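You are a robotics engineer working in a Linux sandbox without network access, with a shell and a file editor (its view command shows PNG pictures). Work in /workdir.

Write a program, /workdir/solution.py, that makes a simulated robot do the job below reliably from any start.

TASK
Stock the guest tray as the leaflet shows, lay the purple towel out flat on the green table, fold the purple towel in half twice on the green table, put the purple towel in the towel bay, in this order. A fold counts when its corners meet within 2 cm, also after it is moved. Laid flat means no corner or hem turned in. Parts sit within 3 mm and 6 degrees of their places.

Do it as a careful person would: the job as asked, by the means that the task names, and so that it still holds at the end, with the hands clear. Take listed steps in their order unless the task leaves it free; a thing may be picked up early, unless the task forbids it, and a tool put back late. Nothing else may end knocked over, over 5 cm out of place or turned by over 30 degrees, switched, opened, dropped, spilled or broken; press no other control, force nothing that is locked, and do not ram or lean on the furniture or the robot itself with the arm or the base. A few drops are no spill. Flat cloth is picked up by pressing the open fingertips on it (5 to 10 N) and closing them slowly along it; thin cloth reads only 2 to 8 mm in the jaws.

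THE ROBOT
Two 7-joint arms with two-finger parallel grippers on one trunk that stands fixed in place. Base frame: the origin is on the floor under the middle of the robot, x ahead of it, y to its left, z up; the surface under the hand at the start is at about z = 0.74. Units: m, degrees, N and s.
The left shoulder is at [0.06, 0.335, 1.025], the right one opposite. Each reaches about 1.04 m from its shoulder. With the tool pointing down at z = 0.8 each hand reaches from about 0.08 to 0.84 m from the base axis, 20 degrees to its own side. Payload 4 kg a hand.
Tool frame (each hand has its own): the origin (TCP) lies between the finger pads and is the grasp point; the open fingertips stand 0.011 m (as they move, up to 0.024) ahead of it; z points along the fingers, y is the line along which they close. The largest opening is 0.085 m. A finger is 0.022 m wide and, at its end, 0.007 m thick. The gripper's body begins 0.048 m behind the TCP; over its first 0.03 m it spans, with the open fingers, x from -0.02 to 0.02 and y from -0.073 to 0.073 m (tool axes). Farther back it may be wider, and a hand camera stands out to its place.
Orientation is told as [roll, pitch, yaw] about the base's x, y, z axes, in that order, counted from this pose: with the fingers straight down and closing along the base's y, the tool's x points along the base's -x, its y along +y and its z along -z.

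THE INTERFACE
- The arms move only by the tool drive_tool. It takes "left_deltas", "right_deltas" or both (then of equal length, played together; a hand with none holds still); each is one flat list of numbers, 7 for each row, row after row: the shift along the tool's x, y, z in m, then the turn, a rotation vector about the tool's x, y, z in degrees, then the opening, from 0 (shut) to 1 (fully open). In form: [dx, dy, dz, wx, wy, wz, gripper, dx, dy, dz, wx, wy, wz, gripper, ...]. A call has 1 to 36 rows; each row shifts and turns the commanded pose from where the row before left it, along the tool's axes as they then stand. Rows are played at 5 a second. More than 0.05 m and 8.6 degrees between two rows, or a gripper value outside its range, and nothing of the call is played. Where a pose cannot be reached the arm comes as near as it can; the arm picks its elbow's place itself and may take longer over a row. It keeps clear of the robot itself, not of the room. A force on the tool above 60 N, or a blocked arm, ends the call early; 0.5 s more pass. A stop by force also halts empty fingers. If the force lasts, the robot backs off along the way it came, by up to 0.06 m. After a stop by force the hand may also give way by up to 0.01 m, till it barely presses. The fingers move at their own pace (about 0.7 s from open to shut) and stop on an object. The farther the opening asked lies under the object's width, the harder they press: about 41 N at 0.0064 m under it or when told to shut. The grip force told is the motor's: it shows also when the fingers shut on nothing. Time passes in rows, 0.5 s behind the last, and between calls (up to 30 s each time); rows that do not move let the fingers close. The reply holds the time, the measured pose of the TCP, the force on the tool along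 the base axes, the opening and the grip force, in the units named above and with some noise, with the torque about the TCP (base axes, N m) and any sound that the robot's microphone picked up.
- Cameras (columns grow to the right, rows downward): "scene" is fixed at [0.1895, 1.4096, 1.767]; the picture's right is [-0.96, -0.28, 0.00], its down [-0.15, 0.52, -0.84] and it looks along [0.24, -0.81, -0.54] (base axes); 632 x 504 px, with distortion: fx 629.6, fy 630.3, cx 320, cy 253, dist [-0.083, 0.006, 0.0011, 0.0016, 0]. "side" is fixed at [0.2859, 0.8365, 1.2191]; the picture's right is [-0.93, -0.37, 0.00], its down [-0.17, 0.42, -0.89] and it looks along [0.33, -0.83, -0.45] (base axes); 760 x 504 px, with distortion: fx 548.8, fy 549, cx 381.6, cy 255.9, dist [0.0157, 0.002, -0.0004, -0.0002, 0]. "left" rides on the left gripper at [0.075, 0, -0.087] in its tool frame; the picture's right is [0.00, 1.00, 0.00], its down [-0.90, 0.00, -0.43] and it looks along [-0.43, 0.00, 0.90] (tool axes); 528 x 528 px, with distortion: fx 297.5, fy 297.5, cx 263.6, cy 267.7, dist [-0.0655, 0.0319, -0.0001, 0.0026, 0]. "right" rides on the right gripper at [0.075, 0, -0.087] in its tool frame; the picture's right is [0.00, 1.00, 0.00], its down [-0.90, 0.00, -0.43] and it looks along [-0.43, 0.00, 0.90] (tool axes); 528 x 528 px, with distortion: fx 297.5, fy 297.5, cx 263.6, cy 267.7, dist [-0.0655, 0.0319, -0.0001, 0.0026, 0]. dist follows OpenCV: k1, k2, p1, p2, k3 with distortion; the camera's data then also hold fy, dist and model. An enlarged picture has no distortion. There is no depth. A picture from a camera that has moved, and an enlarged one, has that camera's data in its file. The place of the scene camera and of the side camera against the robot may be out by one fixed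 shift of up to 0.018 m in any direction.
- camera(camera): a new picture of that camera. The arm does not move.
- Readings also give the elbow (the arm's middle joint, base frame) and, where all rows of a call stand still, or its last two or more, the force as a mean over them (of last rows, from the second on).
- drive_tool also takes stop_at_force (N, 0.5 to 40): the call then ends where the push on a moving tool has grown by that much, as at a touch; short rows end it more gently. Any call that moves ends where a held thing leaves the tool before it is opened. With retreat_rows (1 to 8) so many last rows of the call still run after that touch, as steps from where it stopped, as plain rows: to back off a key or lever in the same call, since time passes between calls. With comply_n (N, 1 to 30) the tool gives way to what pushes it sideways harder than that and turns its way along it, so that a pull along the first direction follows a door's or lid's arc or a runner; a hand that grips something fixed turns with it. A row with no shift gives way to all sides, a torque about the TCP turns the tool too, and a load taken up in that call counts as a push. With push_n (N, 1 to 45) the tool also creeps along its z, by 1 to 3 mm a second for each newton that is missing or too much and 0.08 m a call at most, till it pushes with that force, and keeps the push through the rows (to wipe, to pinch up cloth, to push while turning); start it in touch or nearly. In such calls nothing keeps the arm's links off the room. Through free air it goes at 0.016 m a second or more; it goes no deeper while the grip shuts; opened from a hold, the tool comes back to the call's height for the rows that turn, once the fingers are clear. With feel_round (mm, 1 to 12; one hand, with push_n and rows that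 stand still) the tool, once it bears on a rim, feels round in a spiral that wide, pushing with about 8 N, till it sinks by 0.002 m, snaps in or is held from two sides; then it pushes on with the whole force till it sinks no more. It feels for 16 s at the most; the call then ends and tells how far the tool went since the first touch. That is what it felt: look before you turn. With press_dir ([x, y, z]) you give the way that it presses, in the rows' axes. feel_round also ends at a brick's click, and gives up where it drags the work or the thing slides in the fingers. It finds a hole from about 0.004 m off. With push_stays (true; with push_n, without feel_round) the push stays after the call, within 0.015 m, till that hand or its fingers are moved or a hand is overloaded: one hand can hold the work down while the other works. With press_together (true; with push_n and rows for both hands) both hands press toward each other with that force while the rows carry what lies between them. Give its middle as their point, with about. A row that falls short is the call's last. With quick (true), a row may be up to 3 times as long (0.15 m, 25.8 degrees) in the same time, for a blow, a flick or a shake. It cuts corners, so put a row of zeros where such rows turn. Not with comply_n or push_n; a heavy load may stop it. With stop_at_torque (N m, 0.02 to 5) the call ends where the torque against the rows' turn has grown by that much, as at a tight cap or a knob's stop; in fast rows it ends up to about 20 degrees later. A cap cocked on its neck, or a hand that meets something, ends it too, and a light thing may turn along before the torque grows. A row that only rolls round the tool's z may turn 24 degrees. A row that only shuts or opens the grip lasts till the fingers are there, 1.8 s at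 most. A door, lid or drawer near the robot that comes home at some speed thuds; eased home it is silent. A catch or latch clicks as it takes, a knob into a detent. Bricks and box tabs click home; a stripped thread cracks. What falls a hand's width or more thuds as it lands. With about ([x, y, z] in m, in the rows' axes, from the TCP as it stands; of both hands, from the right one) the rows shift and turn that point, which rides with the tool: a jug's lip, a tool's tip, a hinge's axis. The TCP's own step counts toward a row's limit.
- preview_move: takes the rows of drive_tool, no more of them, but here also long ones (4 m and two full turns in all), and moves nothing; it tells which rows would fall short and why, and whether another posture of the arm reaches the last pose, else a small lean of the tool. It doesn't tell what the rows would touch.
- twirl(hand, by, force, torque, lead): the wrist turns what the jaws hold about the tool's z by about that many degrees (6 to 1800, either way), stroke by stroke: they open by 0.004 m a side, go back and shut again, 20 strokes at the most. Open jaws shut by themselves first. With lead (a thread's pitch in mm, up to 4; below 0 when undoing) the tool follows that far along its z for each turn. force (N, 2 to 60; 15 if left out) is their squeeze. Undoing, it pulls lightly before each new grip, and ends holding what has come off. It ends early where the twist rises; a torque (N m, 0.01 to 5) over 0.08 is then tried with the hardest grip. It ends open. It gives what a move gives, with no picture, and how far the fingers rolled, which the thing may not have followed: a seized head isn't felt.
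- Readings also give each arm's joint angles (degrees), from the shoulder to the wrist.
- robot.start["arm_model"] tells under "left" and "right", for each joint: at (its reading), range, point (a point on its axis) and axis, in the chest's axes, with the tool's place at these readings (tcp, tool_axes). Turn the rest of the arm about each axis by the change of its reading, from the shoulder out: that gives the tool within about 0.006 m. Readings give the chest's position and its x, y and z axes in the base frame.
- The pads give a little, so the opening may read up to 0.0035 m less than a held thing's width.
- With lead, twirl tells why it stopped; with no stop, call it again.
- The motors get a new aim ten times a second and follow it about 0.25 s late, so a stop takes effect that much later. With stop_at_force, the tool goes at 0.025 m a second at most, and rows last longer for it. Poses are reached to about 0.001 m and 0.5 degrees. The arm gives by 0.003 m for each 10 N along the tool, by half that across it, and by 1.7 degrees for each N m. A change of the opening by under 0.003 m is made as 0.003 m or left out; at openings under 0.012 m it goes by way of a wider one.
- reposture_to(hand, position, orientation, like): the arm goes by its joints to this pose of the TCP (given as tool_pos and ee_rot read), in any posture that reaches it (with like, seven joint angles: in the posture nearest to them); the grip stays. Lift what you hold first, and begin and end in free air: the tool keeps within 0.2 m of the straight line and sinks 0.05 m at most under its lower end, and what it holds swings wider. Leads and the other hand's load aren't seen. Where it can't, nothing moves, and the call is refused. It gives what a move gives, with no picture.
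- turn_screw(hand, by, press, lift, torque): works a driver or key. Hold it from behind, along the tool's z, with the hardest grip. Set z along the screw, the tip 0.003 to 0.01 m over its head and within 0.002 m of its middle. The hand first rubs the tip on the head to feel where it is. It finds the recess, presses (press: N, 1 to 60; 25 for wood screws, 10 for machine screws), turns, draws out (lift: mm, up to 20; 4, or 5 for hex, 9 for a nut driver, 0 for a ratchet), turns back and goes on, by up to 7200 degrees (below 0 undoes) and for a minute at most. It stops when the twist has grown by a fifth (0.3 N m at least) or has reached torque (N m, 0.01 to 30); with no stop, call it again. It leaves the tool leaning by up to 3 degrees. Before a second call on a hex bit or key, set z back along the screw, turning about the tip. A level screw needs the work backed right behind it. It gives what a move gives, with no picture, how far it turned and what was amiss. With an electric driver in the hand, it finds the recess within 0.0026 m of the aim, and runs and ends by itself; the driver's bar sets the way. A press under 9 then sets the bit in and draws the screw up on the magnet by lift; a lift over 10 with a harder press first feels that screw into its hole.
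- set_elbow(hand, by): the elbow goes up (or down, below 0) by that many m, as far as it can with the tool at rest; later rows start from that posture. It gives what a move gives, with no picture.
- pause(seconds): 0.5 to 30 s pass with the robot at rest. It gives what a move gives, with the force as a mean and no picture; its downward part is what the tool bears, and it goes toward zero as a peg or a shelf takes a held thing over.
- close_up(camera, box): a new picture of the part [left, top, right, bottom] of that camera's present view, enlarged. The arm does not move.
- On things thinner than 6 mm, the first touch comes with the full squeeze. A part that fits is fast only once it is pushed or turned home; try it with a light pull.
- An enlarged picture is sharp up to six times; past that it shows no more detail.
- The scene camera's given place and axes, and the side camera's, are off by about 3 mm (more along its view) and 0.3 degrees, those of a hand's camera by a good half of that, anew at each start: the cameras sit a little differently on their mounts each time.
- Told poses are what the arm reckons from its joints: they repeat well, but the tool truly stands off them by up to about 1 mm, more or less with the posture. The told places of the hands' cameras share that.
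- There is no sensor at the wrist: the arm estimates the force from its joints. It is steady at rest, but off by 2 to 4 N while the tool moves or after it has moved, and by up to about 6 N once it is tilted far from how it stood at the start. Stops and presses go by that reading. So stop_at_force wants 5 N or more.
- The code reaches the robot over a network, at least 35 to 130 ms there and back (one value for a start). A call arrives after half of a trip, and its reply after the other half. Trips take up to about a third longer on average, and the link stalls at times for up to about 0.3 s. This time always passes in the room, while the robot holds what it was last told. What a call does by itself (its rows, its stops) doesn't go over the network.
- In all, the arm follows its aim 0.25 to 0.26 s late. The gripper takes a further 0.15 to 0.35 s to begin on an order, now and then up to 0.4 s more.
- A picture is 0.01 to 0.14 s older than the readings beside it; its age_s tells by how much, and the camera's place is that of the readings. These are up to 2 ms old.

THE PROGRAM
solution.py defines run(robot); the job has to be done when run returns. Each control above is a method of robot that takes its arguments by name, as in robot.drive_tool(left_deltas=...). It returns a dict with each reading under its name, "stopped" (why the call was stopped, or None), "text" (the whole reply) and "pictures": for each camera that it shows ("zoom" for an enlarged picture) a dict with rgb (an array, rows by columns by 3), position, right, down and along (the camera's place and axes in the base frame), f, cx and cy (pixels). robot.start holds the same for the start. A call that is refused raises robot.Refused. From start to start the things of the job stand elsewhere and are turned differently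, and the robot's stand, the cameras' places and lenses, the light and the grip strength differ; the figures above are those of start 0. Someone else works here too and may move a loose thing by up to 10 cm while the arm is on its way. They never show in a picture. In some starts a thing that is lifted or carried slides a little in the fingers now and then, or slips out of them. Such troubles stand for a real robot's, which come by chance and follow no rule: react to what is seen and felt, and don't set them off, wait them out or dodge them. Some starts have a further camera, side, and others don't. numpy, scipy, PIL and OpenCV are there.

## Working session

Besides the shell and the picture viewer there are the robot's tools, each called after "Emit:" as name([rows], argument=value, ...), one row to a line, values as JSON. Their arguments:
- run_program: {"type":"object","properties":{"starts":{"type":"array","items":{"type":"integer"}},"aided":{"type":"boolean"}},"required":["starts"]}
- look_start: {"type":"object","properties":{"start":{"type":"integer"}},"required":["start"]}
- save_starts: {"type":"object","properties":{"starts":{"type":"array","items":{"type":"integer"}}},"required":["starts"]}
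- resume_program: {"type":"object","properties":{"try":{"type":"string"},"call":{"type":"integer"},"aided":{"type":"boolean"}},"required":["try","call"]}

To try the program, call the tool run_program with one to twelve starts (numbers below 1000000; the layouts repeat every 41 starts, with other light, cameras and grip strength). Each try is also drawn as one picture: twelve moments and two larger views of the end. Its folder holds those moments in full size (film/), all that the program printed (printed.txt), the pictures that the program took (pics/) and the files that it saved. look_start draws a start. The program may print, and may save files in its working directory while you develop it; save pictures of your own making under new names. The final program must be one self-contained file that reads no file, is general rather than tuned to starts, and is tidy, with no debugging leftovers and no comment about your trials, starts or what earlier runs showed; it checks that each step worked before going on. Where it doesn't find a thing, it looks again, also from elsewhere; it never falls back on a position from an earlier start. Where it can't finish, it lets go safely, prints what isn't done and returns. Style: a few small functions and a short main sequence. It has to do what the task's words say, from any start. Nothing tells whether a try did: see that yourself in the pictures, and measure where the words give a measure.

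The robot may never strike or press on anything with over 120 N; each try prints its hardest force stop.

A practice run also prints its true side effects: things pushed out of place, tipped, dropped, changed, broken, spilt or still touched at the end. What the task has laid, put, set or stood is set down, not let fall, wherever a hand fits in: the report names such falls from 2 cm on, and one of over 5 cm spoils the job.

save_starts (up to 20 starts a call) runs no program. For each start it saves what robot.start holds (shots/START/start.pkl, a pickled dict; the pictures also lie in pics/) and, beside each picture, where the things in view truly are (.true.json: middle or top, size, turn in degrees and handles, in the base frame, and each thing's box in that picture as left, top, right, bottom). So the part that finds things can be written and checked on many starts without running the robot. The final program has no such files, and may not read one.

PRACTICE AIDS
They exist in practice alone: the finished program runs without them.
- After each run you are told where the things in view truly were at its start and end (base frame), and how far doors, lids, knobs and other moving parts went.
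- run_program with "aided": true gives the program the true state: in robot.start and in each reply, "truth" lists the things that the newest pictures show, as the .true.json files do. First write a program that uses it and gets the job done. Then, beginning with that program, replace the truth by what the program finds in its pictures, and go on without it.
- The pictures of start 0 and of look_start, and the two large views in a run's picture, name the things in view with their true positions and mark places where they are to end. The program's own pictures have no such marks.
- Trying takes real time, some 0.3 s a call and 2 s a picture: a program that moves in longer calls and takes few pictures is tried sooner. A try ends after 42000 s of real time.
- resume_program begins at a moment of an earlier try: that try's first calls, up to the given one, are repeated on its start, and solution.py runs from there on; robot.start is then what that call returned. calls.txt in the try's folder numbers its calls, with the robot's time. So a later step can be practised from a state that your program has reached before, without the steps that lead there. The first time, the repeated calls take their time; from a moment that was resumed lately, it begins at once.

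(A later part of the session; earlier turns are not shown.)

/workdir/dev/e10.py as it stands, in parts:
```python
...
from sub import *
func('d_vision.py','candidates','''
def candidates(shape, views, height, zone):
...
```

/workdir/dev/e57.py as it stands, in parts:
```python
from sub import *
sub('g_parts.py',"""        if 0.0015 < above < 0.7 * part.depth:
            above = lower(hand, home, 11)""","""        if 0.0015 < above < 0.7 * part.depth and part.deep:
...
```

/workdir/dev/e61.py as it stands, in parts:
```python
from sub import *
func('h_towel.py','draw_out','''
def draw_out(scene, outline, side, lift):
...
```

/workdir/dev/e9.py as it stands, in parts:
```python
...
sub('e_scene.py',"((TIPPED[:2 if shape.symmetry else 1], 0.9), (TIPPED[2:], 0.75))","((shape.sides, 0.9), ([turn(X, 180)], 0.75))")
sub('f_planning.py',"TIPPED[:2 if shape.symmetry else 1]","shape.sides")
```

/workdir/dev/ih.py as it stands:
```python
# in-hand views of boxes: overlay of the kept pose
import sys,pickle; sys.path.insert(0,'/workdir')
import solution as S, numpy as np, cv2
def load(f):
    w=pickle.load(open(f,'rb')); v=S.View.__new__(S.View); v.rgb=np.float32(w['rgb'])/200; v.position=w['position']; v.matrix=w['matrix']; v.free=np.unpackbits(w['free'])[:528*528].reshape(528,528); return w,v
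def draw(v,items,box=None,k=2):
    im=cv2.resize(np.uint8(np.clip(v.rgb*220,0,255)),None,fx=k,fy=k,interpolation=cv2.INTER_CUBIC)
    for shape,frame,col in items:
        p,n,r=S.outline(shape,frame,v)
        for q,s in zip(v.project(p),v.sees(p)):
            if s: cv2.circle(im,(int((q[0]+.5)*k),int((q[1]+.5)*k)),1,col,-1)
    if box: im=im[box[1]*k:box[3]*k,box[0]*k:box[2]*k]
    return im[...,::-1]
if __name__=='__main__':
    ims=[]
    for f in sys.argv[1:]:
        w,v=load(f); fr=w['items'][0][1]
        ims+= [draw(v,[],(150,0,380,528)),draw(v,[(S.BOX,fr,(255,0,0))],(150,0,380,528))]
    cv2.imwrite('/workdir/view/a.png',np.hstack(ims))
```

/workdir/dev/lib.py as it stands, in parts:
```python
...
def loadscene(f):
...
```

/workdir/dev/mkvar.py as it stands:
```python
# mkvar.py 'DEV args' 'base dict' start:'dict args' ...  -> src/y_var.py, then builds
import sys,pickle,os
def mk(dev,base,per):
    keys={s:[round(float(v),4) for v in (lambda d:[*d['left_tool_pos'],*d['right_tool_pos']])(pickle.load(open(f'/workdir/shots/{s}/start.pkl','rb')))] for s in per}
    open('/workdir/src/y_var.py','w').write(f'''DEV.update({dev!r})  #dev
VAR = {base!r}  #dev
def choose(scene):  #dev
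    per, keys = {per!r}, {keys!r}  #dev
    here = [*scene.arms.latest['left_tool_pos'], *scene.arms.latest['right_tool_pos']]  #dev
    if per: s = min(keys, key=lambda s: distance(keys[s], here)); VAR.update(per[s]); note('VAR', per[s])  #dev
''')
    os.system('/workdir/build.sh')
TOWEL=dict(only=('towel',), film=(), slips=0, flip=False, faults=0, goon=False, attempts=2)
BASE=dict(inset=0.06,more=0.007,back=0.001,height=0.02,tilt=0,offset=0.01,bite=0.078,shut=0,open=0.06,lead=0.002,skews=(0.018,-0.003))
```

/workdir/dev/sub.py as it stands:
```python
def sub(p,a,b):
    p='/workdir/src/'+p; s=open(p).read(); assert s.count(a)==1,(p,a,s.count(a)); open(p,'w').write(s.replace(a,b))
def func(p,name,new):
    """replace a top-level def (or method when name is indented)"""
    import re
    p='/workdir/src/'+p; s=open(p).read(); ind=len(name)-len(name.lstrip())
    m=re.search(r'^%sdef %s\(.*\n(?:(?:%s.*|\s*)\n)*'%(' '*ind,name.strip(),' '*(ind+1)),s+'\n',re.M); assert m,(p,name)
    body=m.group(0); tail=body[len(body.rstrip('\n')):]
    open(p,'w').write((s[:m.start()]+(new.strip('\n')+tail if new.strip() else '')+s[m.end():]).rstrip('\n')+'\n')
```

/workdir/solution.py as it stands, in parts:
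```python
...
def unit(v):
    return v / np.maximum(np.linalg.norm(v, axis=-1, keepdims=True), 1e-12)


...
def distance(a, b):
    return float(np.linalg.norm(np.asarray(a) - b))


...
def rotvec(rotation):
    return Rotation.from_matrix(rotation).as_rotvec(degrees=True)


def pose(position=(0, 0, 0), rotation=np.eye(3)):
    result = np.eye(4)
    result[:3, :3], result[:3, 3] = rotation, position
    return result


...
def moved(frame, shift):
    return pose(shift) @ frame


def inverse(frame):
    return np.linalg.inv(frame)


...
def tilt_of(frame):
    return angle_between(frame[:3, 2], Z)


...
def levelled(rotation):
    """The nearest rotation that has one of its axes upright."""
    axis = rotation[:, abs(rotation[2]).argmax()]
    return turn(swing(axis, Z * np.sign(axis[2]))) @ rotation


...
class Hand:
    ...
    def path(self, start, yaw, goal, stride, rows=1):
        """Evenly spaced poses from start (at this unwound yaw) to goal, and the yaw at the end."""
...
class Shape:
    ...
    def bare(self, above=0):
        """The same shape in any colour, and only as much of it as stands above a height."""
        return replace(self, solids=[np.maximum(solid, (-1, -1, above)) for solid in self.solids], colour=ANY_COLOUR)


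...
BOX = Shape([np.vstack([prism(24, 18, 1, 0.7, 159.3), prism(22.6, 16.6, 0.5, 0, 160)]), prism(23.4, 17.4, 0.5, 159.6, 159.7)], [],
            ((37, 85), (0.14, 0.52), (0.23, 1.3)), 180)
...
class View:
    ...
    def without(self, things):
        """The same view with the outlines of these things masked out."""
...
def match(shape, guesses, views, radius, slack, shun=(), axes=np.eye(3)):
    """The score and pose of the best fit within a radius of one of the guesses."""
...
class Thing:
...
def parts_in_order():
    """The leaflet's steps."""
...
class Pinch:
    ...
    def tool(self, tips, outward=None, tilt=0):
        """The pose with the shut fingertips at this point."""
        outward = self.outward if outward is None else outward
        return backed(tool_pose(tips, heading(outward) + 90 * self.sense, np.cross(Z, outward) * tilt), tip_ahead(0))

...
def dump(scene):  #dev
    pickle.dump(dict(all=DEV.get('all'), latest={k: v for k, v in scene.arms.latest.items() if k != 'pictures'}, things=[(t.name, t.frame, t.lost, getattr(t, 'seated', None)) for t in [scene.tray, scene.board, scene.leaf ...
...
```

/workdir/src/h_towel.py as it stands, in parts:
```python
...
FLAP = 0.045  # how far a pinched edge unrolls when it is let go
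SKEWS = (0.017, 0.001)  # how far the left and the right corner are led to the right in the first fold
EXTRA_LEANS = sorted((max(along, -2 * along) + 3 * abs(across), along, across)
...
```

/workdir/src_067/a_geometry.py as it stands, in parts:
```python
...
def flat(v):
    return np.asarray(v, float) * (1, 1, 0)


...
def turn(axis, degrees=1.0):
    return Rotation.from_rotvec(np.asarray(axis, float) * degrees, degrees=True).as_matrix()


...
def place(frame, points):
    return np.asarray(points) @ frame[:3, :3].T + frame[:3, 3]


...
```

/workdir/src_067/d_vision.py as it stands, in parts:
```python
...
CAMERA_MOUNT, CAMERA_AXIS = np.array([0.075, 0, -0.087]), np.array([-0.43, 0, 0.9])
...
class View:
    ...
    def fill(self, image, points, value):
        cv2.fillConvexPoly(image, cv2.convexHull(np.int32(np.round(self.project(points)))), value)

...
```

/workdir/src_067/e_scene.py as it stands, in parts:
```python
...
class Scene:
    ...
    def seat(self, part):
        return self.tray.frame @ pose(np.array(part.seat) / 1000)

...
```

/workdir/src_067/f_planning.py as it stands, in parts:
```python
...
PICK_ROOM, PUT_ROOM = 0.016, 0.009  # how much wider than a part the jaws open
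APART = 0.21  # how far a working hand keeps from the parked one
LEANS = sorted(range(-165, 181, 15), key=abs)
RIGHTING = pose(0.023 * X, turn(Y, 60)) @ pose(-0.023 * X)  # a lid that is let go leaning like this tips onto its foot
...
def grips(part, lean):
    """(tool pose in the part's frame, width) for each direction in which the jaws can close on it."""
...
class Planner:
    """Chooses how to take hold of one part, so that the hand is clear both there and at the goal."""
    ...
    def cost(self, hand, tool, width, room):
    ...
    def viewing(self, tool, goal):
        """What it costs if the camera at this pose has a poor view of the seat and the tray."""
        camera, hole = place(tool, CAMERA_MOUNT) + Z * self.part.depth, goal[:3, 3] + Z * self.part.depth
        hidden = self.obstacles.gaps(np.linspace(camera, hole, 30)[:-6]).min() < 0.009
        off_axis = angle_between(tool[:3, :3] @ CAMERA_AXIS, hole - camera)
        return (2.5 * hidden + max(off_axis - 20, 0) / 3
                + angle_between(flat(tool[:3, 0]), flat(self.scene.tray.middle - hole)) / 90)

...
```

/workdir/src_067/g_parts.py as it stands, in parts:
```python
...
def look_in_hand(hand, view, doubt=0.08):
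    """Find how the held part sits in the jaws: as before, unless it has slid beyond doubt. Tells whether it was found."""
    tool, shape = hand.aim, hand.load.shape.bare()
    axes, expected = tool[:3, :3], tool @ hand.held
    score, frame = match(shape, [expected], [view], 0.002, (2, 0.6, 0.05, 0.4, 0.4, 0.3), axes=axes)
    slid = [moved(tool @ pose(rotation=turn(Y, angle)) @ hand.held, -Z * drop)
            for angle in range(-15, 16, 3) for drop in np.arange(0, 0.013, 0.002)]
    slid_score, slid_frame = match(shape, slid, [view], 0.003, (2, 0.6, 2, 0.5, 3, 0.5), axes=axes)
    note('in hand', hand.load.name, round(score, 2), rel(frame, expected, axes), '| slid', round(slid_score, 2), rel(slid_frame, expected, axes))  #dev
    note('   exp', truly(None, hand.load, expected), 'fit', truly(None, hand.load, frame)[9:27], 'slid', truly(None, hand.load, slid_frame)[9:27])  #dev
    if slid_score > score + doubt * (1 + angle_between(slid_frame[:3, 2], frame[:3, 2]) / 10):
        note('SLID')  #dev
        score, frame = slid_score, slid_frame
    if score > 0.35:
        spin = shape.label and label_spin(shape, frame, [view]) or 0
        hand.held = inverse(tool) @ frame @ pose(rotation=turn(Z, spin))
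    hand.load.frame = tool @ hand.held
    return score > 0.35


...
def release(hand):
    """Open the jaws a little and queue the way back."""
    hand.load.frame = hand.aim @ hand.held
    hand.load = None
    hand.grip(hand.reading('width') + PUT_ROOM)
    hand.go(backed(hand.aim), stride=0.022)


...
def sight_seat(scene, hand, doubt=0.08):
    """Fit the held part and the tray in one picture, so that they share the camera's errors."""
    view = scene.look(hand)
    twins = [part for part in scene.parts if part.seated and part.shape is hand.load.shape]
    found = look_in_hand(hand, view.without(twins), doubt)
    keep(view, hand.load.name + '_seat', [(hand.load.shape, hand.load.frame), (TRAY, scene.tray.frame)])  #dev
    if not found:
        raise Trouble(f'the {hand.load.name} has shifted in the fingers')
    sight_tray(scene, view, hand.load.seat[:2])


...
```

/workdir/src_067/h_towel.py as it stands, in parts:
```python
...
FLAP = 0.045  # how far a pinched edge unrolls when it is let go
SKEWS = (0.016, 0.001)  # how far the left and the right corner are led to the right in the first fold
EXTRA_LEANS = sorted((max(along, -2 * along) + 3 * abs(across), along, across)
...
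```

```bash
cd /workdir && cat dev/mkres.py | head -30; cat dev/t64.py | head -30
```

```text
# solution.py for resume_program: restores a dumped scene and runs a body
import pickle,base64,glob,zlib
from mkvar import *
def res(run,body,var,dev={}):
    mk(dict(TOWEL,**dev),var,{})
    s=pickle.load(open(sorted(glob.glob(f'/workdir/runs/{run}/s0*.pkl'))[0],'rb')); s.pop('all'); s.pop('latest')
    blob=base64.b64encode(zlib.compress(pickle.dumps(s))).decode()
    open('/workdir/solution.py','a').write('''
import base64,zlib
def run(robot):
    d=pickle.loads(zlib.decompress(base64.b64decode(%r)))
    arms=Arms.__new__(Arms); arms.robot=robot; arms.latest=robot.start if 'left_tool_pos' in robot.start else robot.pause(seconds=0.5)
    arms.left,arms.right=arms.hands=Hand(arms,'left',1),Hand(arms,'right',-1)
    scene=sc=Scene(arms); watch(sc)
    if DEV['film']:
        try: robot.start['pictures']=robot.camera(camera='side')['pictures']
        except robot.Refused: robot.start['pictures']=robot.camera(camera='scene')['pictures']
    for t,(n,F,lost,seated) in zip([sc.tray,sc.board,sc.leaflet,*sc.parts],d['things']):
        t.frame,t.lost=F,lost
        if seated is not None: t.seated=seated
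    sc.holders=[Thing('holder',HOLDER,F) for F in d['holders']]
    N=GRID.shape[0]*GRID.shape[1]; sc.table,sc.bare,sc.towel=[np.unpackbits(m)[:N].reshape(GRID.shape[:2])>0 for m in d['maps']]
    sc.mounts={h:d['mounts'][h.name] for h in sc.arms.hands}; sc.balances={h:d['balances'][h.name] for h in sc.arms.hands}
    sc.towel=away_from(arms.right.aim[:3,3]/2+arms.left.aim[:3,3]/2)<0.08
    %s
''' % (blob,body))
from lib import *
# offline: stow plan for every layout with a dumped scene
seen={}
for f in sorted(glob.glob('/workdir/runs/0[345]*_start*/s0*.pkl')):
    s=int(f.split('start')[1].split('/')[0])%41; seen.setdefault(s,[]).append(f)
for s in sorted(seen):
    try: sc=loadscene(sorted(seen[s],key=lambda f:(-int(f.split('/')[-2][:3]),f))[0])
    except Exception as e: print(s,e); continue
    for p in sc.parts: p.frame=sc.tray.frame@p.seat if hasattr(p,'seat') and isinstance(p.seat,np.ndarray) else p.frame
    spot=flat_spot(sc); c=np.array([place(spot,(x,y,0)) for x,y in ((0,0),(-.158,0),(-.158,-.158),(0,-.158))])
    rim=np.vstack([a+(b-a)*t for a,b in zip(c,np.roll(c,-1,0)) for t in np.arange(0,1,0.005)])
    o=Outline(c,0.025,rim); sc.towel=away_from(o.middle)<0.08
    pinch,onward,way=plan_stowing(sc,o); h=sc.arms.right; ob=Obstacles(sc)
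    print(s,'bay',np.round(sc.bay[:2,3],2),'out %4d'%heading(onward),'sense',pinch.sense,'turn %4d'%(h.unwound(way[0])-h.unwound(pinch.start)),[np.int32(np.round(yaw_and_lean(t)[1] @ np.array([np.cross(Z,onward),onward]).T)).tolist() for t in way],'ease %.4f'%ease(ob,pinch,[pinch.start,*way]))
```

```bash
cd /workdir/dev && cat > t80.py <<'E'
from lib import *
import sys
# offline: the costs of the grips at the seat of each box, for every layout
seen={}
for f in sorted(glob.glob('/workdir/runs/0[3-7]*_start*/s0*.pkl')):
    s=int(f.split('start')[1].split('/')[0])%41; seen.setdefault(s,[]).append(f)
for s in sorted(seen):
    try: sc=loadscene(sorted(seen[s],key=lambda f:(-int(f.split('/')[-2][:3]),f))[0])
    except Exception as e: print(s,e); continue
    for k in (2,3):
        for p in sc.parts[:k]: p.frame=sc.seat(p); p.seated=True
        part=sc.parts[k]; pl=Planner(sc,part); out={}
        for lean in (0,15,-15,20,-20,23,-23,30,-30,45,-45):
            for i,(g,w) in enumerate(grips(part,lean)):
                put=sc.seat(part)@g; c=pl.cost(sc.arms.right,put,w,PUT_ROOM)
                if np.isfinite(c):
                    cam=place(g,CAMERA_MOUNT); key=(lean,round(1000*w),int(1000*np.linalg.norm(flat(cam))))
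                    out[key]=min(out.get(key,99),round(float(c+abs(lean)/20+pl.viewing(put,sc.seat(part))),1))
        best=sorted(out.items(),key=lambda kv:kv[1])
        b15=[kv for kv in best if kv[0][0]%15==0]
        if abs(b15[0][0][0])>=30 or b15[0][1]>3: print(s,k,best[:7])
E
python3 t80.py
```

```text
3 3 [((15, 24, 44), 4.5), ((20, 24, 32), 4.7), ((23, 24, 26), 5.3), ((30, 24, 10), 5.9)]
4 3 [((20, 18, 32), 2.4), ((23, 18, 25), 2.5), ((-15, 24, 100), 3.1), ((-20, 24, 107), 3.3), ((-23, 24, 111), 3.9), ((-20, 18, 108), 4.3), ((-23, 18, 112), 4.4)]
7 3 [((-15, 24, 100), 3.3), ((-20, 24, 107), 3.3), ((-23, 24, 111), 3.9), ((15, 24, 44), 4.7), ((20, 24, 32), 4.7), ((-30, 24, 119), 5.1), ((23, 24, 26), 5.3)]
9 3 [((20, 18, 32), 2.4), ((23, 18, 25), 2.5), ((-20, 18, 108), 4.3), ((-23, 18, 112), 4.4), ((30, 18, 9), 4.4), ((-30, 24, 119), 5.3), ((45, 24, 23), 5.5)]
12 3 [((20, 18, 32), 2.5), ((23, 18, 25), 2.6), ((-20, 18, 108), 4.4), ((30, 18, 9), 4.4), ((-23, 18, 112), 4.5), ((45, 24, 23), 5.6), ((-45, 24, 129), 6.7)]
17 3 [((-15, 24, 100), 3.2), ((-20, 24, 107), 3.3), ((-23, 24, 111), 3.9), ((15, 24, 44), 4.5), ((30, 18, 9), 4.5), ((20, 24, 32), 4.7), ((-30, 24, 119), 5.1)]
24 3 [((15, 24, 44), 4.5), ((20, 24, 32), 4.7), ((23, 24, 26), 5.3), ((30, 24, 10), 5.9), ((-30, 24, 119), 6.1)]
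30 3 [((20, 18, 32), 2.3), ((23, 18, 25), 2.5), ((-20, 24, 107), 3.4), ((-23, 24, 111), 3.9), ((-20, 18, 108), 4.2), ((-23, 18, 112), 4.4), ((30, 18, 9), 4.4)]
36 3 [((23, 18, 25), 2.7), ((30, 18, 9), 4.4), ((-23, 18, 112), 4.6), ((45, 24, 23), 5.5), ((-45, 24, 129), 6.7), ((-30, 18, 120), 6.9)]
```

```bash
cd /workdir/dev && cat > t81.py <<'E'
import sys,re,glob; sys.path.insert(0,'/workdir/dev')
from ih import *
from solution import *
part=parts_in_order()[2]
for d in ['053_start12','053_start30','053_start36','056_start358','056_start364','067_start399','070_start522','070_start528']:
    T=open(f'/workdir/runs/{d}/log.txt').read()
    for m in re.finditer(r'seat toothbrush box [\d.]+ grip \[-11.6.*tilt 150.0\n(?:.*\n)*?\[(\d+) .*in hand toothbrush(.*)',T):
        w,v=load(f'/workdir/runs/{d}/v{int(m.group(1)):03d}_toothbrushbox_seat.pkl'); tool=w['tools']['right']; axes=tool[:3,:3]
        g=min((g for g,wd in grips(part,30) if wd<0.02),key=lambda g:tilt_of(tool@inverse(g)))
        exp=tool@inverse(g); shape=BOX.bare()
        ts=[t for t in w['truth'] if 'toothbrush' in t['name']]; true=np.array(min(ts,key=lambda t:distance(t['centre'],place(exp,shape.middle)))['centre'])
        twin=Thing('x',BOX,pose(np.array(max(ts,key=lambda t:distance(t['centre'],place(exp,shape.middle)))['centre'])-0.08*Z,levelled(exp[:3,:3])))
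        v=v.without([twin]) if len(ts)>1 else v
        sc,fr=match(shape,[exp],[v],0.002,(2,0.6,0.05,0.4,0.4,0.3),axes=axes)
        out=[]
        for slack in (3,0.4):
            s2,f2=match(shape,[moved(exp,-Z*k) for k in np.arange(0,0.013,0.002)],[v],0.003,(2,0.6,2,0.5,slack,0.5),axes=axes)
            out.append('%.2f %s r%.1f'%(s2,np.round((place(f2,shape.middle)-true)*1000,1),rotvec(f2[:3,:3]@exp[:3,:3].T)@axes[:,1]))
        print(d[:3],d[9:],m.group(1),'%.2f'%sc,np.round((place(fr,shape.middle)-true)*1000,1),'|',' | '.join(out))
E
python3 t81.py
```

```text
053 12 62 0.51 [ 0.1 -1.1  0.1] | 0.53 [ 0.1 -1.2 -2.7] r0.0 | 0.53 [ 0.1 -1.2 -2.8] r0.0
053 30 63 0.46 [ 0.9 -1.2  2.3] | 0.49 [ 0.6 -1.3  1.4] r-0.1 | 0.49 [ 0.6 -1.4  1.4] r-0.0
053 30 119 0.53 [ 0.2 -1.1  1.1] | 0.53 [ 0.2 -0.9  0.5] r-0.2 | 0.55 [ 0.3 -1.1  0.5] r-0.0
053 36 62 0.51 [-0.8 -0.3  0.4] | 0.51 [-0.8 -0.3 -0.4] r-0.1 | 0.52 [-0.8 -0.2 -1.5] r-0.0
056 358 123 0.46 [ 0.6 -0.2  0.2] | 0.44 [ 0.3 -0.4 -5.6] r-0.0 | 0.44 [ 0.3 -0.4 -5.6] r-0.0
056 364 121 0.46 [-0.4  0.3  0.2] | 0.46 [-0.6  0.4  0.1] r-0.1 | 0.46 [-0.5  0.3  0.2] r-0.0
067 399 122 0.52 [ 0.5 -2.7  1.7] | 0.53 [ 0.8 -3.  -1.2] r0.1 | 0.53 [ 0.7 -2.8 -1.2] r0.0
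067 399 178 0.50 [ 0.3 -1.2  1. ] | 0.53 [ 0.7 -1.3 -2.6] r0.1 | 0.53 [ 0.6 -1.2 -2.6] r0.0
067 399 235 0.48 [-0.2 -2.   1.7] | 0.51 [-0.  -2.1 -4.1] r-0.0 | 0.50 [ 0.  -2.1 -4.1] r-0.0
070 522 122 0.47 [-0.2  0.5  0.9] | 0.50 [-0.6  0.5 -2.3] r-0.2 | 0.50 [-0.5  0.3 -2.3] r-0.0
070 528 126 0.51 [-0.4 -0.1  0.1] | 0.53 [-0.7  0.2  0.9] r-0.2 | 0.53 [-0.5 -0.1  0.9] r-0.0
070 528 182 0.43 [-1.2 -0.5  3.7] | 0.50 [-1.2 -0.6 -0.7] r-0.0 | 0.50 [-1.2 -0.6 -0.7] r-0.0
070 528 239 0.54 [-1.4 -0.3  0.6] | 0.54 [-1.4 -0.2  0.3] r-0.0 | 0.54 [-1.4 -0.2  0.3] r-0.0
070 528 295 0.49 [-0.4 -0.9  4.7] | 0.70 [-0.3 -0.6  0.5] r-0.2 | 0.70 [-0.3 -0.9  0.9] r0.0
070 528 350 0.54 [-1.4 -0.6  1. ] | 0.55 [-1.4 -0.3  0.4] r-0.1 | 0.55 [-1.3 -0.5  0.4] r-0.0
070 528 406 0.48 [-1.4 -0.6  3.4] | 0.51 [-1.2 -0.7  0.9] r0.1 | 0.51 [-1.3 -0.6  0.9] r0.0
```

```bash
cd /workdir/dev && python3 - <<'E'
from sub import *
sub('g_parts.py','''    slid = [moved(tool @ pose(rotation=turn(Y, angle)) @ hand.held, -Z * drop)
            for angle in range(-15, 16, 3) for drop in np.arange(0, 0.013, 0.002)]
''','''    end_on = hand.load.shape is BOX and np.linalg.norm(flat(place(inverse(expected), view.position))) < 0.018
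    angles = [0] if end_on else range(-15, 16, 3)  # seen end on, a box does not show its tilt
    slid = [moved(tool @ pose(rotation=turn(Y, angle)) @ hand.held, -Z * drop) for angle in angles for drop in np.arange(0, 0.013, 0.002)]
''')
sub('f_planning.py','LEANS = sorted(range(-165, 181, 15), key=abs)','LEANS = sorted([*range(-165, 181, 15), -23, 23], key=abs)')
sub('h_towel.py','SKEWS = (0.017, 0.001)','SKEWS = (0.016, 0.001)')
E
cd ..; n=$(grep -n "does not sit" runs/070_start505/log.txt | head -1 | cut -d: -f1); sed -n "$((n-26)),$((n+50))p" runs/070_start505/log.txt | cut -c1-210
```

```text
[111 240 389] set down 0.1 [1.2, -0.1, -1.4]
[112 241 391] seat toothbrush box 1.41 grip [  0.    0.  149.4] yaw -0.0 tilt 180.0
[115 248 398] close toothbrush box [[0.85, 0.85]] [ 456.8 -183.7  737.1] yaw 74.6 tilt 0.6
[115 248 398]   level 0.88 [ 457.4 -183.3  740. ] yaw 74.5 tilt 0.0 TRUE err [ 0.4  0.7 -0. ] yaw -105.0 tilt 0 z 0.82
[118 253 403] grip toothbrush box 0.018 0.0168 20.9 [-0.6  0.5  0.1] r[ 0.   0.2 -0.4] [5.6, 27.7, -20.1, 104.1, 11.8, 50.2, 43.7]
[120 257 409] in hand toothbrush box 0.5 [ 0.2 -0.5 -0. ] r[ 0.   0.1 -0. ] | slid 0.59 [ 4.7 -0.4 10. ] r[0.2 4.  0. ]
[120 257 409]    exp TRUE err [0.3 0.7 0.3] yaw -102.0 tilt 0 z 0.865 fit [-0.1  0.8  0.3] y slid [ 0.1 -0.2 -9.9] y
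[120 257 409] tray 0.9 [ 686.5 -426.8  739.5] yaw 78.1 tilt 0.0 moved [-8, 13]
[122 258 412] in hand toothbrush box 0.5 [ 0.   0.2 -0. ] r[0.  0.1 0. ] | slid 0.6 [-2.9  0.5 12.2] r[ 0.1  0.2 -0. ]
[122 258 412]    exp TRUE err [-0.3  0.9 -0.3] yaw -102.0 tilt 0 z 0.854 fit [-0.2  0.7 -0.3] y slid [ -0.4  -2.3 -12.5
[122 258 412] SLID
[122 258 412] tray 0.89 [ 686.4 -426.7  739.4] yaw 78.0 tilt 0.0 moved [-1, -1]
[122 258 412]    corners 4
[124 262 417]    felt -7.1 [-0.7, -0.6, 1.2]
[125 265 423] lowered toothbrush box 17.0 [  3.9  -2.  -17.3] r[-3.1 -3.  -0.3] [-0.4, -0.4, -0.7] [-6.4, 31.9, -17.3, 90.3, 15.4, 58.0, 61.9]
[127 267 427] in hand toothbrush box 0.58 [ 2.5 -0.5 -0. ] r[-0.   0.1 -0. ] | slid 0.67 [-0.4 -1.1 12. ] r[ 0.4 -0.1 -0. ]
[127 267 427]    exp TRUE err [  0.2  -2.5 -12.9] yaw -102.0 tilt 0 z 0.867 fit [  0.1  -0.1 -12.9 slid [ -0.5  -2.6 -24.9
[127 267 427] SLID
[127 267 427] tray 0.89 [ 686.3 -427.   739.5] yaw 78.0 tilt 0.0 moved [-2, -5]
[127 267 427]    corners 4
[129 271 432]    felt -7.2 [0.4, -1.0, 0.0]
[130 276 439] lowered toothbrush box 3.6 [ 0.6 -0.  -3.6] r[ 0.2  0.1 -0.2] [0.2, -0.9, 1.2] [-11.2, 34.4, -19.0, 86.2, 12.1, 61.2, 67.6]
[131 278 442]   again 3.5
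[132 279 444] TRUTH moved toothbrush box [0.558, -0.35, 0.838] -102.0 18
[136 282 448] check seated/free 0.4 0.4
[136 282 448] check toothbrush box 0.4 [-19, 6, 0] 0.2 TRUE err [  2.5  23.6 -13. ] yaw -102.0 tilt 18 z 0.838
[136 282 448] Trouble: Trouble('the toothbrush box does not sit in its place')
[148 296 466] update tray 0.85 [ 685.2 -427.6  739.8] yaw 77.9 tilt 0.2
[148 296 466] update board 0.86 [513.8 325.7 738.8] yaw 86.8 tilt 0.1
[148 296 635] update toothbrush box 0.54 [ 560.  -323.7  751.7] yaw 77.7 tilt 16.3
[148 296 636] update soap dish 1.07 [370.9 283.3 746.3] yaw 162.1 tilt 1.5
[148 296 636] update soap 1.18 [477.7 283.2 746.4] yaw 86.9 tilt 3.8
[148 296 637] update shampoo 1.04 [687.8 240.4 740.7] yaw 2.1 tilt 0.8
[148 296 638] update body wash 0.91 [556.2 263.2 747.9] yaw 0.1 tilt 0.5
[148 296 638] relay toothbrush box right 2.87 [ 456. -184.  740.] yaw 75.0 tilt 0.0 grip [  6.  -0. 149.] yaw -0.0 tilt 165.0
[151 329 666] close toothbrush box [[0.78, 0.78]] [ 561.5 -330.   754.9] yaw 80.1 tilt 17.6
[151 329 666]   level 0.57 [ 555.8 -360.9  740. ] yaw 79.2 tilt 0.0 TRUE err [ -2.2 -10.9 -18. ] yaw -102.0 tilt 18 z 0.838
[153 332 669] close toothbrush box [[0.91, 0.91]] [ 564.5 -324.7  758.2] yaw 86.9 tilt 25.7
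[153 332 669]   level 0.64 [ 557.1 -359.4  740. ] yaw 85.5 tilt 0.0 TRUE err [ -0.8  -9.4 -18. ] yaw -102.0 tilt 18 z 0.838
[153 332 670] Trouble: Trouble('the toothbrush box lies otherwise than it seemed')
[167 349 690] update tray 0.85 [ 685.2 -427.5  739.5] yaw 77.9 tilt 0.2
[167 349 691] update board 0.86 [513.9 325.9 739.7] yaw 86.8 tilt 0.2
[167 349 815] update toothbrush box 0.5 [ 547.1 -289.   750.1] yaw -12.1 tilt 89.1
[167 349 816] update soap dish 1.1 [371.3 284.7 746.1] yaw 161.8 tilt 4.5
[167 349 816] update soap 1.19 [477.5 283.5 746.4] yaw 86.6 tilt 3.3
[167 349 816] update shampoo 1.04 [688.1 240.8 740.8] yaw 2.2 tilt 0.7
[167 349 816] update body wash 0.99 [556.4 263.9 748.5] yaw -0.1 tilt 0.9
[167 349 816] Trouble: Trouble('neither hand can get at the toothbrush box')
[179 392 855] update tray 0.8 [ 685.  -427.7  739.6] yaw 77.9 tilt 0.3
[179 392 855] update board 0.85 [513.6 326.  738.9] yaw 86.8 tilt 0.4
[179 392 856] update soap dish 1.07 [369.9 283.5 746.4] yaw 161.8 tilt 1.0
[179 392 856] update soap 1.17 [476.6 282.7 745.9] yaw 86.7 tilt 1.8
[179 392 856] update shampoo 1.05 [688.2 240.6 739.7] yaw 2.9 tilt 0.4
[179 392 856] update body wash 0.97 [555.1 262.9 747.4] yaw 1.9 tilt 0.3
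[179 392 914] update toothbrush box 0.54 [ 560.8 -325.7  762.7] yaw -100.8 tilt 17.7
[179 392 914] relay toothbrush box right 3.79 [ 456. -184.  740.] yaw -105.0 tilt 0.0 grip [-11.6   0.  143.4] yaw 180.0 tilt 150.0
[182 426 944] close toothbrush box [[0.82, 0.82]] [ 562.8 -323.   770.8] yaw -102.6 tilt 24.0
[182 426 944]   level 0.61 [ 556.8 -356.2  740. ] yaw -102.1 tilt 0.0 TRUE err [ -1.2  -6.2 -18. ] yaw -102.0 tilt 18 z 0.838
[184 428 947] close toothbrush box [[0.81, 0.81]] [ 563.9 -319.6  771.7] yaw -100.4 tilt 22.9
[184 428 947]   level 0.72 [ 557.9 -347.3  740. ] yaw -101.1 tilt 0.1 TRUE err [ -0.2   2.7 -18. ] yaw -102.0 tilt 18 z 0.838
[187 433 953] grip toothbrush box 0.018 0.0172 21.1 [ 0.  -0.3 -0.8] r[-0.2 -0.2  0.1] [14.2, 46.0, -6.0, 80.0, 37.3, 77.9, 44.3]
[189 437 962] in hand toothbrush box 0.69 [-3.4  0.5  2.8] r[-0.2 -0.   0.2] | slid 0.86 [ 2.1 -0.6 17.8] r[ 0.2 -4.  -0.2]
[189 437 962]    exp TRUE err [-0.1  2.7  5.9] yaw -91.0 tilt 5 z 0.836 fit [ 0.1 -1.4  7.5] y slid [-0.2 -6.1 -5. ] y
[189 437 962] SLID
[191 441 968] set down -4.7 [1.1, 0.3, 3.0]
[192 442 969] seat toothbrush box 1.33 grip [  0.    0.  149.4] yaw 180.0 tilt 180.0
[195 446 974] close toothbrush box [[0.88, 0.88]] [ 456.3 -179.   738.5] yaw -91.0 tilt 0.3
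[195 446 974]   level 0.86 [ 456.7 -178.8  740. ] yaw -90.8 tilt 0.0 TRUE err [-0.3  1.2 -0. ] yaw -91.0 tilt 0 z 0.82
[198 451 980] grip toothbrush box 0.018 0.0172 22.4 [-0.   0.2 -0.2] r[-0.3 -0.3  0.5] [5.3, 28.1, -22.1, 103.9, 13.8, 50.5, 54.8]
[200 455 986] in hand toothbrush box 0.51 [ 0.  -0.2 -0. ] r[-0.1  0.1 -0. ] | slid 0.59 [-2.9 -0.7 12.2] r[0.4 0.2 0. ]
[200 455 986]    exp TRUE err [0.1 0.7 0.3] yaw -102.0 tilt 1 z 0.864 fit [-0.2  0.6  0.3] y slid [ -0.9  -2.5 -11.9
[200 455 987] tray 0.9 [ 686.  -427.   739.1] yaw 77.9 tilt 0.3 moved [10, 7]
[202 456 989] in hand toothbrush box 0.53 [-0.1  0.  -0. ] r[-0.1  0.1 -0. ] | slid 0.6 [-0.7 -0.4 12.2] r[ 0.3  1.1 -0. ]
[202 456 989]    exp TRUE err [ 0.2  0.8 -0.4] yaw -103.0 tilt 0 z 0.854 fit [ 0.1  0.7 -0.4] y slid [ -0.2  -1.4 -12.6
[202 456 989] tray 0.89 [ 686.3 -426.8  739.5] yaw 78.0 tilt 0.0 moved [2, 2]
[202 456 989]    corners 4
[204 460 995]    felt -0.7 [-0.3, -0.1, -0.2]
```

```bash
cd /workdir && python3 dev/ih.py runs/070_start505/v120_toothbrushbox_seat.pkl runs/070_start505/v122_toothbrushbox_seat.pkl; grep -h -A2 "in hand tooth" runs/067_start425/log.txt | sed -n 1,40p | cut -c1-170 | grep -B2 SLID
```

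```text
[121 239 427] in hand toothbrush box 0.5 [ 2.4 -0.9  0. ] r[ 0.   0.1 -0. ] | slid 0.62 [-0.7 -0.4 12.5] r[ 0.   0.7 -0. ]
[121 239 427]    exp TRUE err [0.9 0.7 3.1] yaw -141.0 tilt 0 z 0.851 fit [2.  2.7 3.1] yaw  slid [-0.7 -0.1 -9.4] y
[121 239 427] SLID
--
[126 249 441] in hand toothbrush box 0.6 [ 2.6  0.2 -0. ] r[-0.1  0.2 -0. ] | slid 0.69 [-0.2 -0.2 12.1] r[ 0.1 -0.1 -0. ]
[126 249 441]    exp TRUE err [-0.7 -1.1 -9.7] yaw -141.0 tilt 1 z 0.863 fit [ 1.2  0.3 -9.7] y slid [ -0.9  -1.2 -21.8
[126 249 441] SLID
--
[172 356 582] in hand toothbrush box 0.43 [ 0.8 -1.4  0.2] r[-0.1 -0.   0.1] | slid 0.76 [ 13.1  -0.5 -19.4] r[ 0.2 11.3 -0.8]
[172 356 582]    exp TRUE err [ -0.1  -8.7 -17.7] yaw 109.0 tilt 92 z 0.791 fit [ -1.7  -7.9 -17.7 slid [  0.4   0.4 -11.2
[172 356 582] SLID
```

View /workdir/view/a.png

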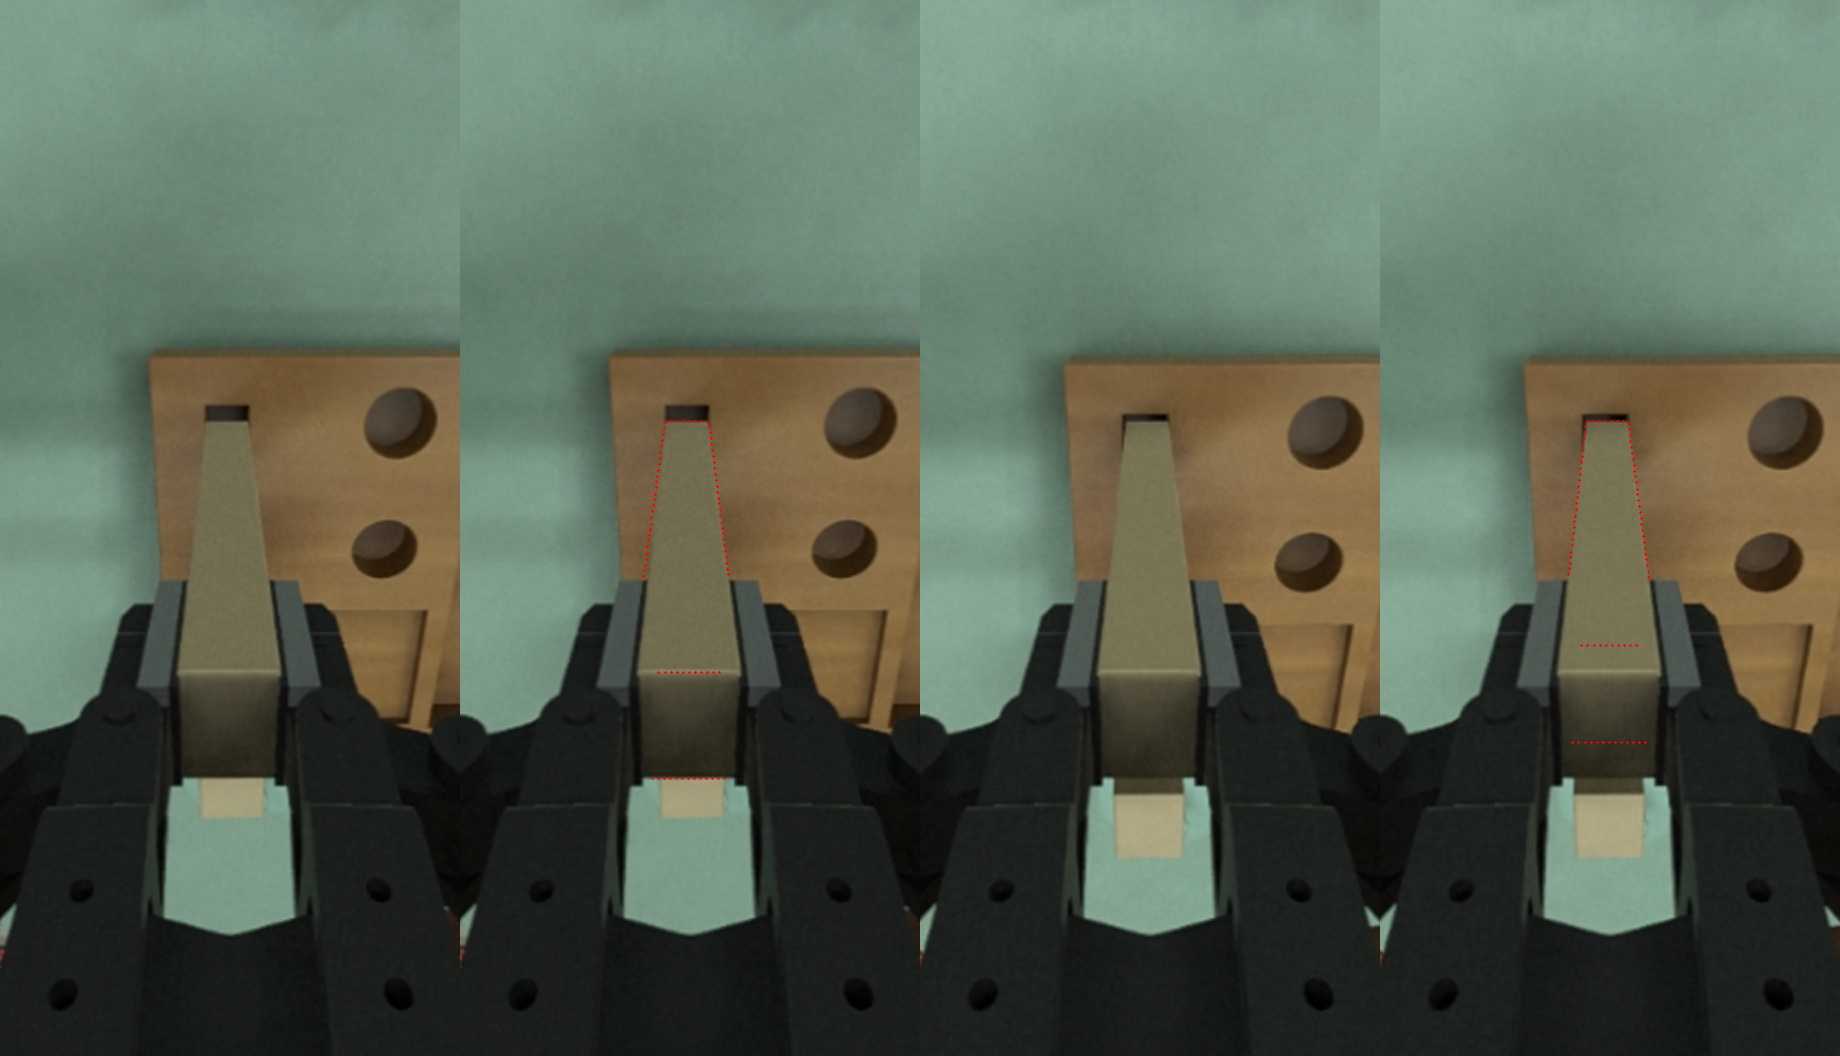

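```bash
cd /workdir/dev && python3 - <<'E'
from sub import *
func('d_vision.py','    without','''
    def without(self, things, in_front=()):
        """The same view with the outlines of these things masked out, except where others are in front of them."""
        view, mask = copy.copy(self), np.ones_like(self.free)
        for shown, group in enumerate((things, in_front)):
            for thing in group:
                for solid in thing.shape.solids:
                    self.fill(mask, place(thing.frame, solid + 0.002 * unit(solid - solid.mean(0))), shown)
        view.free, view.edges = self.free * mask, self.edges * mask
        return view
''')
sub('g_parts.py','''    found = look_in_hand(hand, view.without(twins), doubt)
''','''    hand.load.frame = hand.aim @ hand.held
    found = look_in_hand(hand, view.without(twins, [hand.load]), doubt)
''')
from mkvar import *
mk(dict(TOWEL, only=None, attempts=12), {}, {})
E
cat > t82.py <<'E'
import sys,re,glob,types,pickle; sys.path.insert(0,'/workdir/dev')
from ih import *
from solution import *
part=parts_in_order()[2]; res=[]
S.truly=lambda *a:''
half=int(sys.argv[1])
for d in sorted(glob.glob('/workdir/runs/0[4-7]*_start*'))[half::2]:
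    try: T=open(d+'/log.txt').read()
    except: continue
    for m in re.finditer(r'seat toothbrush box [\d.]+ grip \[\s*(\S+).*yaw (\S+) tilt (\S+)\n(?:(?!.*Trouble).*\n)*?\[(\d+) .*in hand toothbrush.*\n(?:.*\n){1,4}?\[(\d+) .*in hand toothbrush',T):
      for n in (m.group(4),m.group(5)):
        try: w,v=load(f'{d}/v{int(n):03d}_toothbrushbox_seat.pkl')
        except: continue
        if not w['truth']: continue
        tool=w['tools']['right']; axes=tool[:3,:3]; kept=w['items'][0][1]; tray=w['items'][1][1]
        gs=[g for lean in (0,15,-15,30,-30) for g,wd in grips(part,lean)]
        g=min(gs,key=lambda g:np.linalg.norm(rotvec((inverse(kept)@tool@inverse(g))[:3,:3])))
        exp=tool@inverse(g); shape=BOX.bare()
        ts=[t for t in w['truth'] if 'toothbrush' in t['name']]
        if not ts: continue
        t=min(ts,key=lambda t:distance(t['centre'],place(exp,shape.middle))); true=np.array(t['centre'])
        second=place(inverse(tray),exp[:3,3])[0]>0.04
        if not second: continue
        twin=Thing('x',BOX,tray@pose(np.array([12,142,5])/1000)); out=[]
        for vv in (v.without([twin]),v,v.without([twin],[Thing('y',BOX,exp)])):
            h=types.SimpleNamespace(aim=tool,held=inverse(g),load=Thing('b',BOX)); look_in_hand(h,vv)
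            out.append(np.r_[(place(h.load.frame,shape.middle)-true)*1000,tilt_of(h.load.frame)-t['tilt']])
        e0=(place(exp,shape.middle)-true)*1000
        res.append((d.split('/')[-1],n,m.groups()[:3],e0,out))
pickle.dump(res,open(f'/tmp/t82_{half}.pkl','wb'))
E
(time (python3 t82.py 0 & python3 t82.py 1; wait)) 2>&1 | tail -5; python3 - <<'E'
import pickle,numpy as np
R=pickle.load(open('/tmp/t82_0.pkl','rb'))+pickle.load(open('/tmp/t82_1.pkl','rb'))
print(len(R)); O=np.array([r[4] for r in R])
for k,n in enumerate(('old mask','no mask','new mask')): print(n,'rms',np.round(np.sqrt((O[:,k]**2).mean(0)),2),'bad',((np.hypot(O[:,k,0],O[:,k,1])>2.5)|(abs(O[:,k,2])>4.5)|(abs(O[:,k,3])>1.8)).sum())
for r in R:
    o=np.array(r[4])
    if (np.hypot(o[:,0],o[:,1])>2.5).any() or (abs(o[:,2])>4.5).any() or (abs(o[:,3])>1.8).any(): print(r[0],r[1],r[2],np.round(r[3],1),*np.round(o,1))
E
```

```text
2158 solution.py

real	0m30.444s
user	0m52.185s
sys	0m0.605s
126
old mask rms [ 0.8   0.91  2.9  22.69] bad 11
no mask rms [ 0.92  0.88  2.08 22.69] bad 9
new mask rms [ 0.92  0.88  2.08 22.69] bad 9
040_start31 124 ('0.', '-0.0', '180.0') [ 0.6 -0.8  6.1] [ 0.6 -0.1 -1.   1. ] [4.1 0.6 6.1 0.4] [4.1 0.6 6.1 0.4]
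040_start31 126 ('0.', '-0.0', '180.0') [ 0.3 -0.3  5.8] [ 0.7  0.3 -4.1  0.8] [ 2.6  0.4  5.8 -0.5] [ 2.6  0.4  5.8 -0.5]
041_start6 128 ('0.', '180.0', '180.0') [ 0.2 -0.1  1.1] [  0.4  -0.6 -10.9   0.2] [ 0.4 -0.5  1.1  0.1] [ 0.4 -0.5  1.1  0.1]
056_start343 121 ('0.', '-0.0', '180.0') [0.1 0.3 2.9] [-1.9 -1.  -7.   0.9] [-2.  -1.1 -2.4  0.2] [-2.  -1.1 -2.4  0.2]
040_start30 125 ('-0.', '-90.0', '135.0') [ 8.2  5.3 -5. ] [ 4.7  2.9 -5.3 15.2] [ 4.7  2.9 -5.3 15.2] [ 4.7  2.9 -5.3 15.2]
040_start30 127 ('-0.', '-90.0', '135.0') [ 8.4  5.  -4.4] [  2.3   0.5 -18.    3.5] [  2.3   0.5 -18.    3.5] [  2.3   0.5 -18.    3.5]
042_start19 187 ('0.', '-0.0', '180.0') [0.4 0.1 1.5] [  0.1  -1.1 -10.9   1.7] [ 0.1 -0.5  1.5  0.2] [ 0.1 -0.5  1.5  0.2]
042_start19 189 ('0.', '-0.0', '180.0') [0.5 0.4 1.7] [  0.3   0.  -10.5   0.4] [ 0.3 -0.3  1.7  0.3] [ 0.3 -0.3  1.7  0.3]
067_start399 122 ('-11.6', '-0.0', '150.0') [ 0.2 -2.4  1.7] [ 0.5 -2.7  1.7  0.3] [ 0.5 -2.7  1.7  0.4] [ 0.5 -2.7  1.7  0.4]
067_start399 124 ('-11.6', '-0.0', '150.0') [-0.8 -2.2  1.8] [-0.5 -2.9  1.8 -0.4] [-0.4 -2.8  1.9 -0.3] [-0.4 -2.8  1.9 -0.3]
067_start399 237 ('-11.6', '-0.0', '150.0') [ 0.4 -2.8  0.9] [ 0.4 -2.4  0.8  0.5] [ 0.3 -2.5  0.9  0.5] [ 0.3 -2.5  0.9  0.5]
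067_start425 194 ('0.', '-0.0', '180.0') [-0.7  0.2  0.6] [  -0.9    0.2    0.6 -179.5] [  -0.7    0.2    0.6 -179.6] [  -0.7    0.2    0.6 -179.6]
067_start425 196 ('0.', '-0.0', '180.0') [-0.2 -0.9  0.4] [-1.000e-01 -5.000e-01  4.000e-01 -1.799e+02] [-1.000e-01 -6.000e-01  4.000e-01 -1.799e+02] [-1.000e-01 -6.000e-01  4.000e-01 -1.799e+02]
070_start505 120 ('0.', '-0.0', '180.0') [0.3 0.4 0.2] [ -0.4  -2.5 -12.1   0.3] [-0.   0.8  0.2  0.3] [-0.   0.8  0.2  0.3]
```

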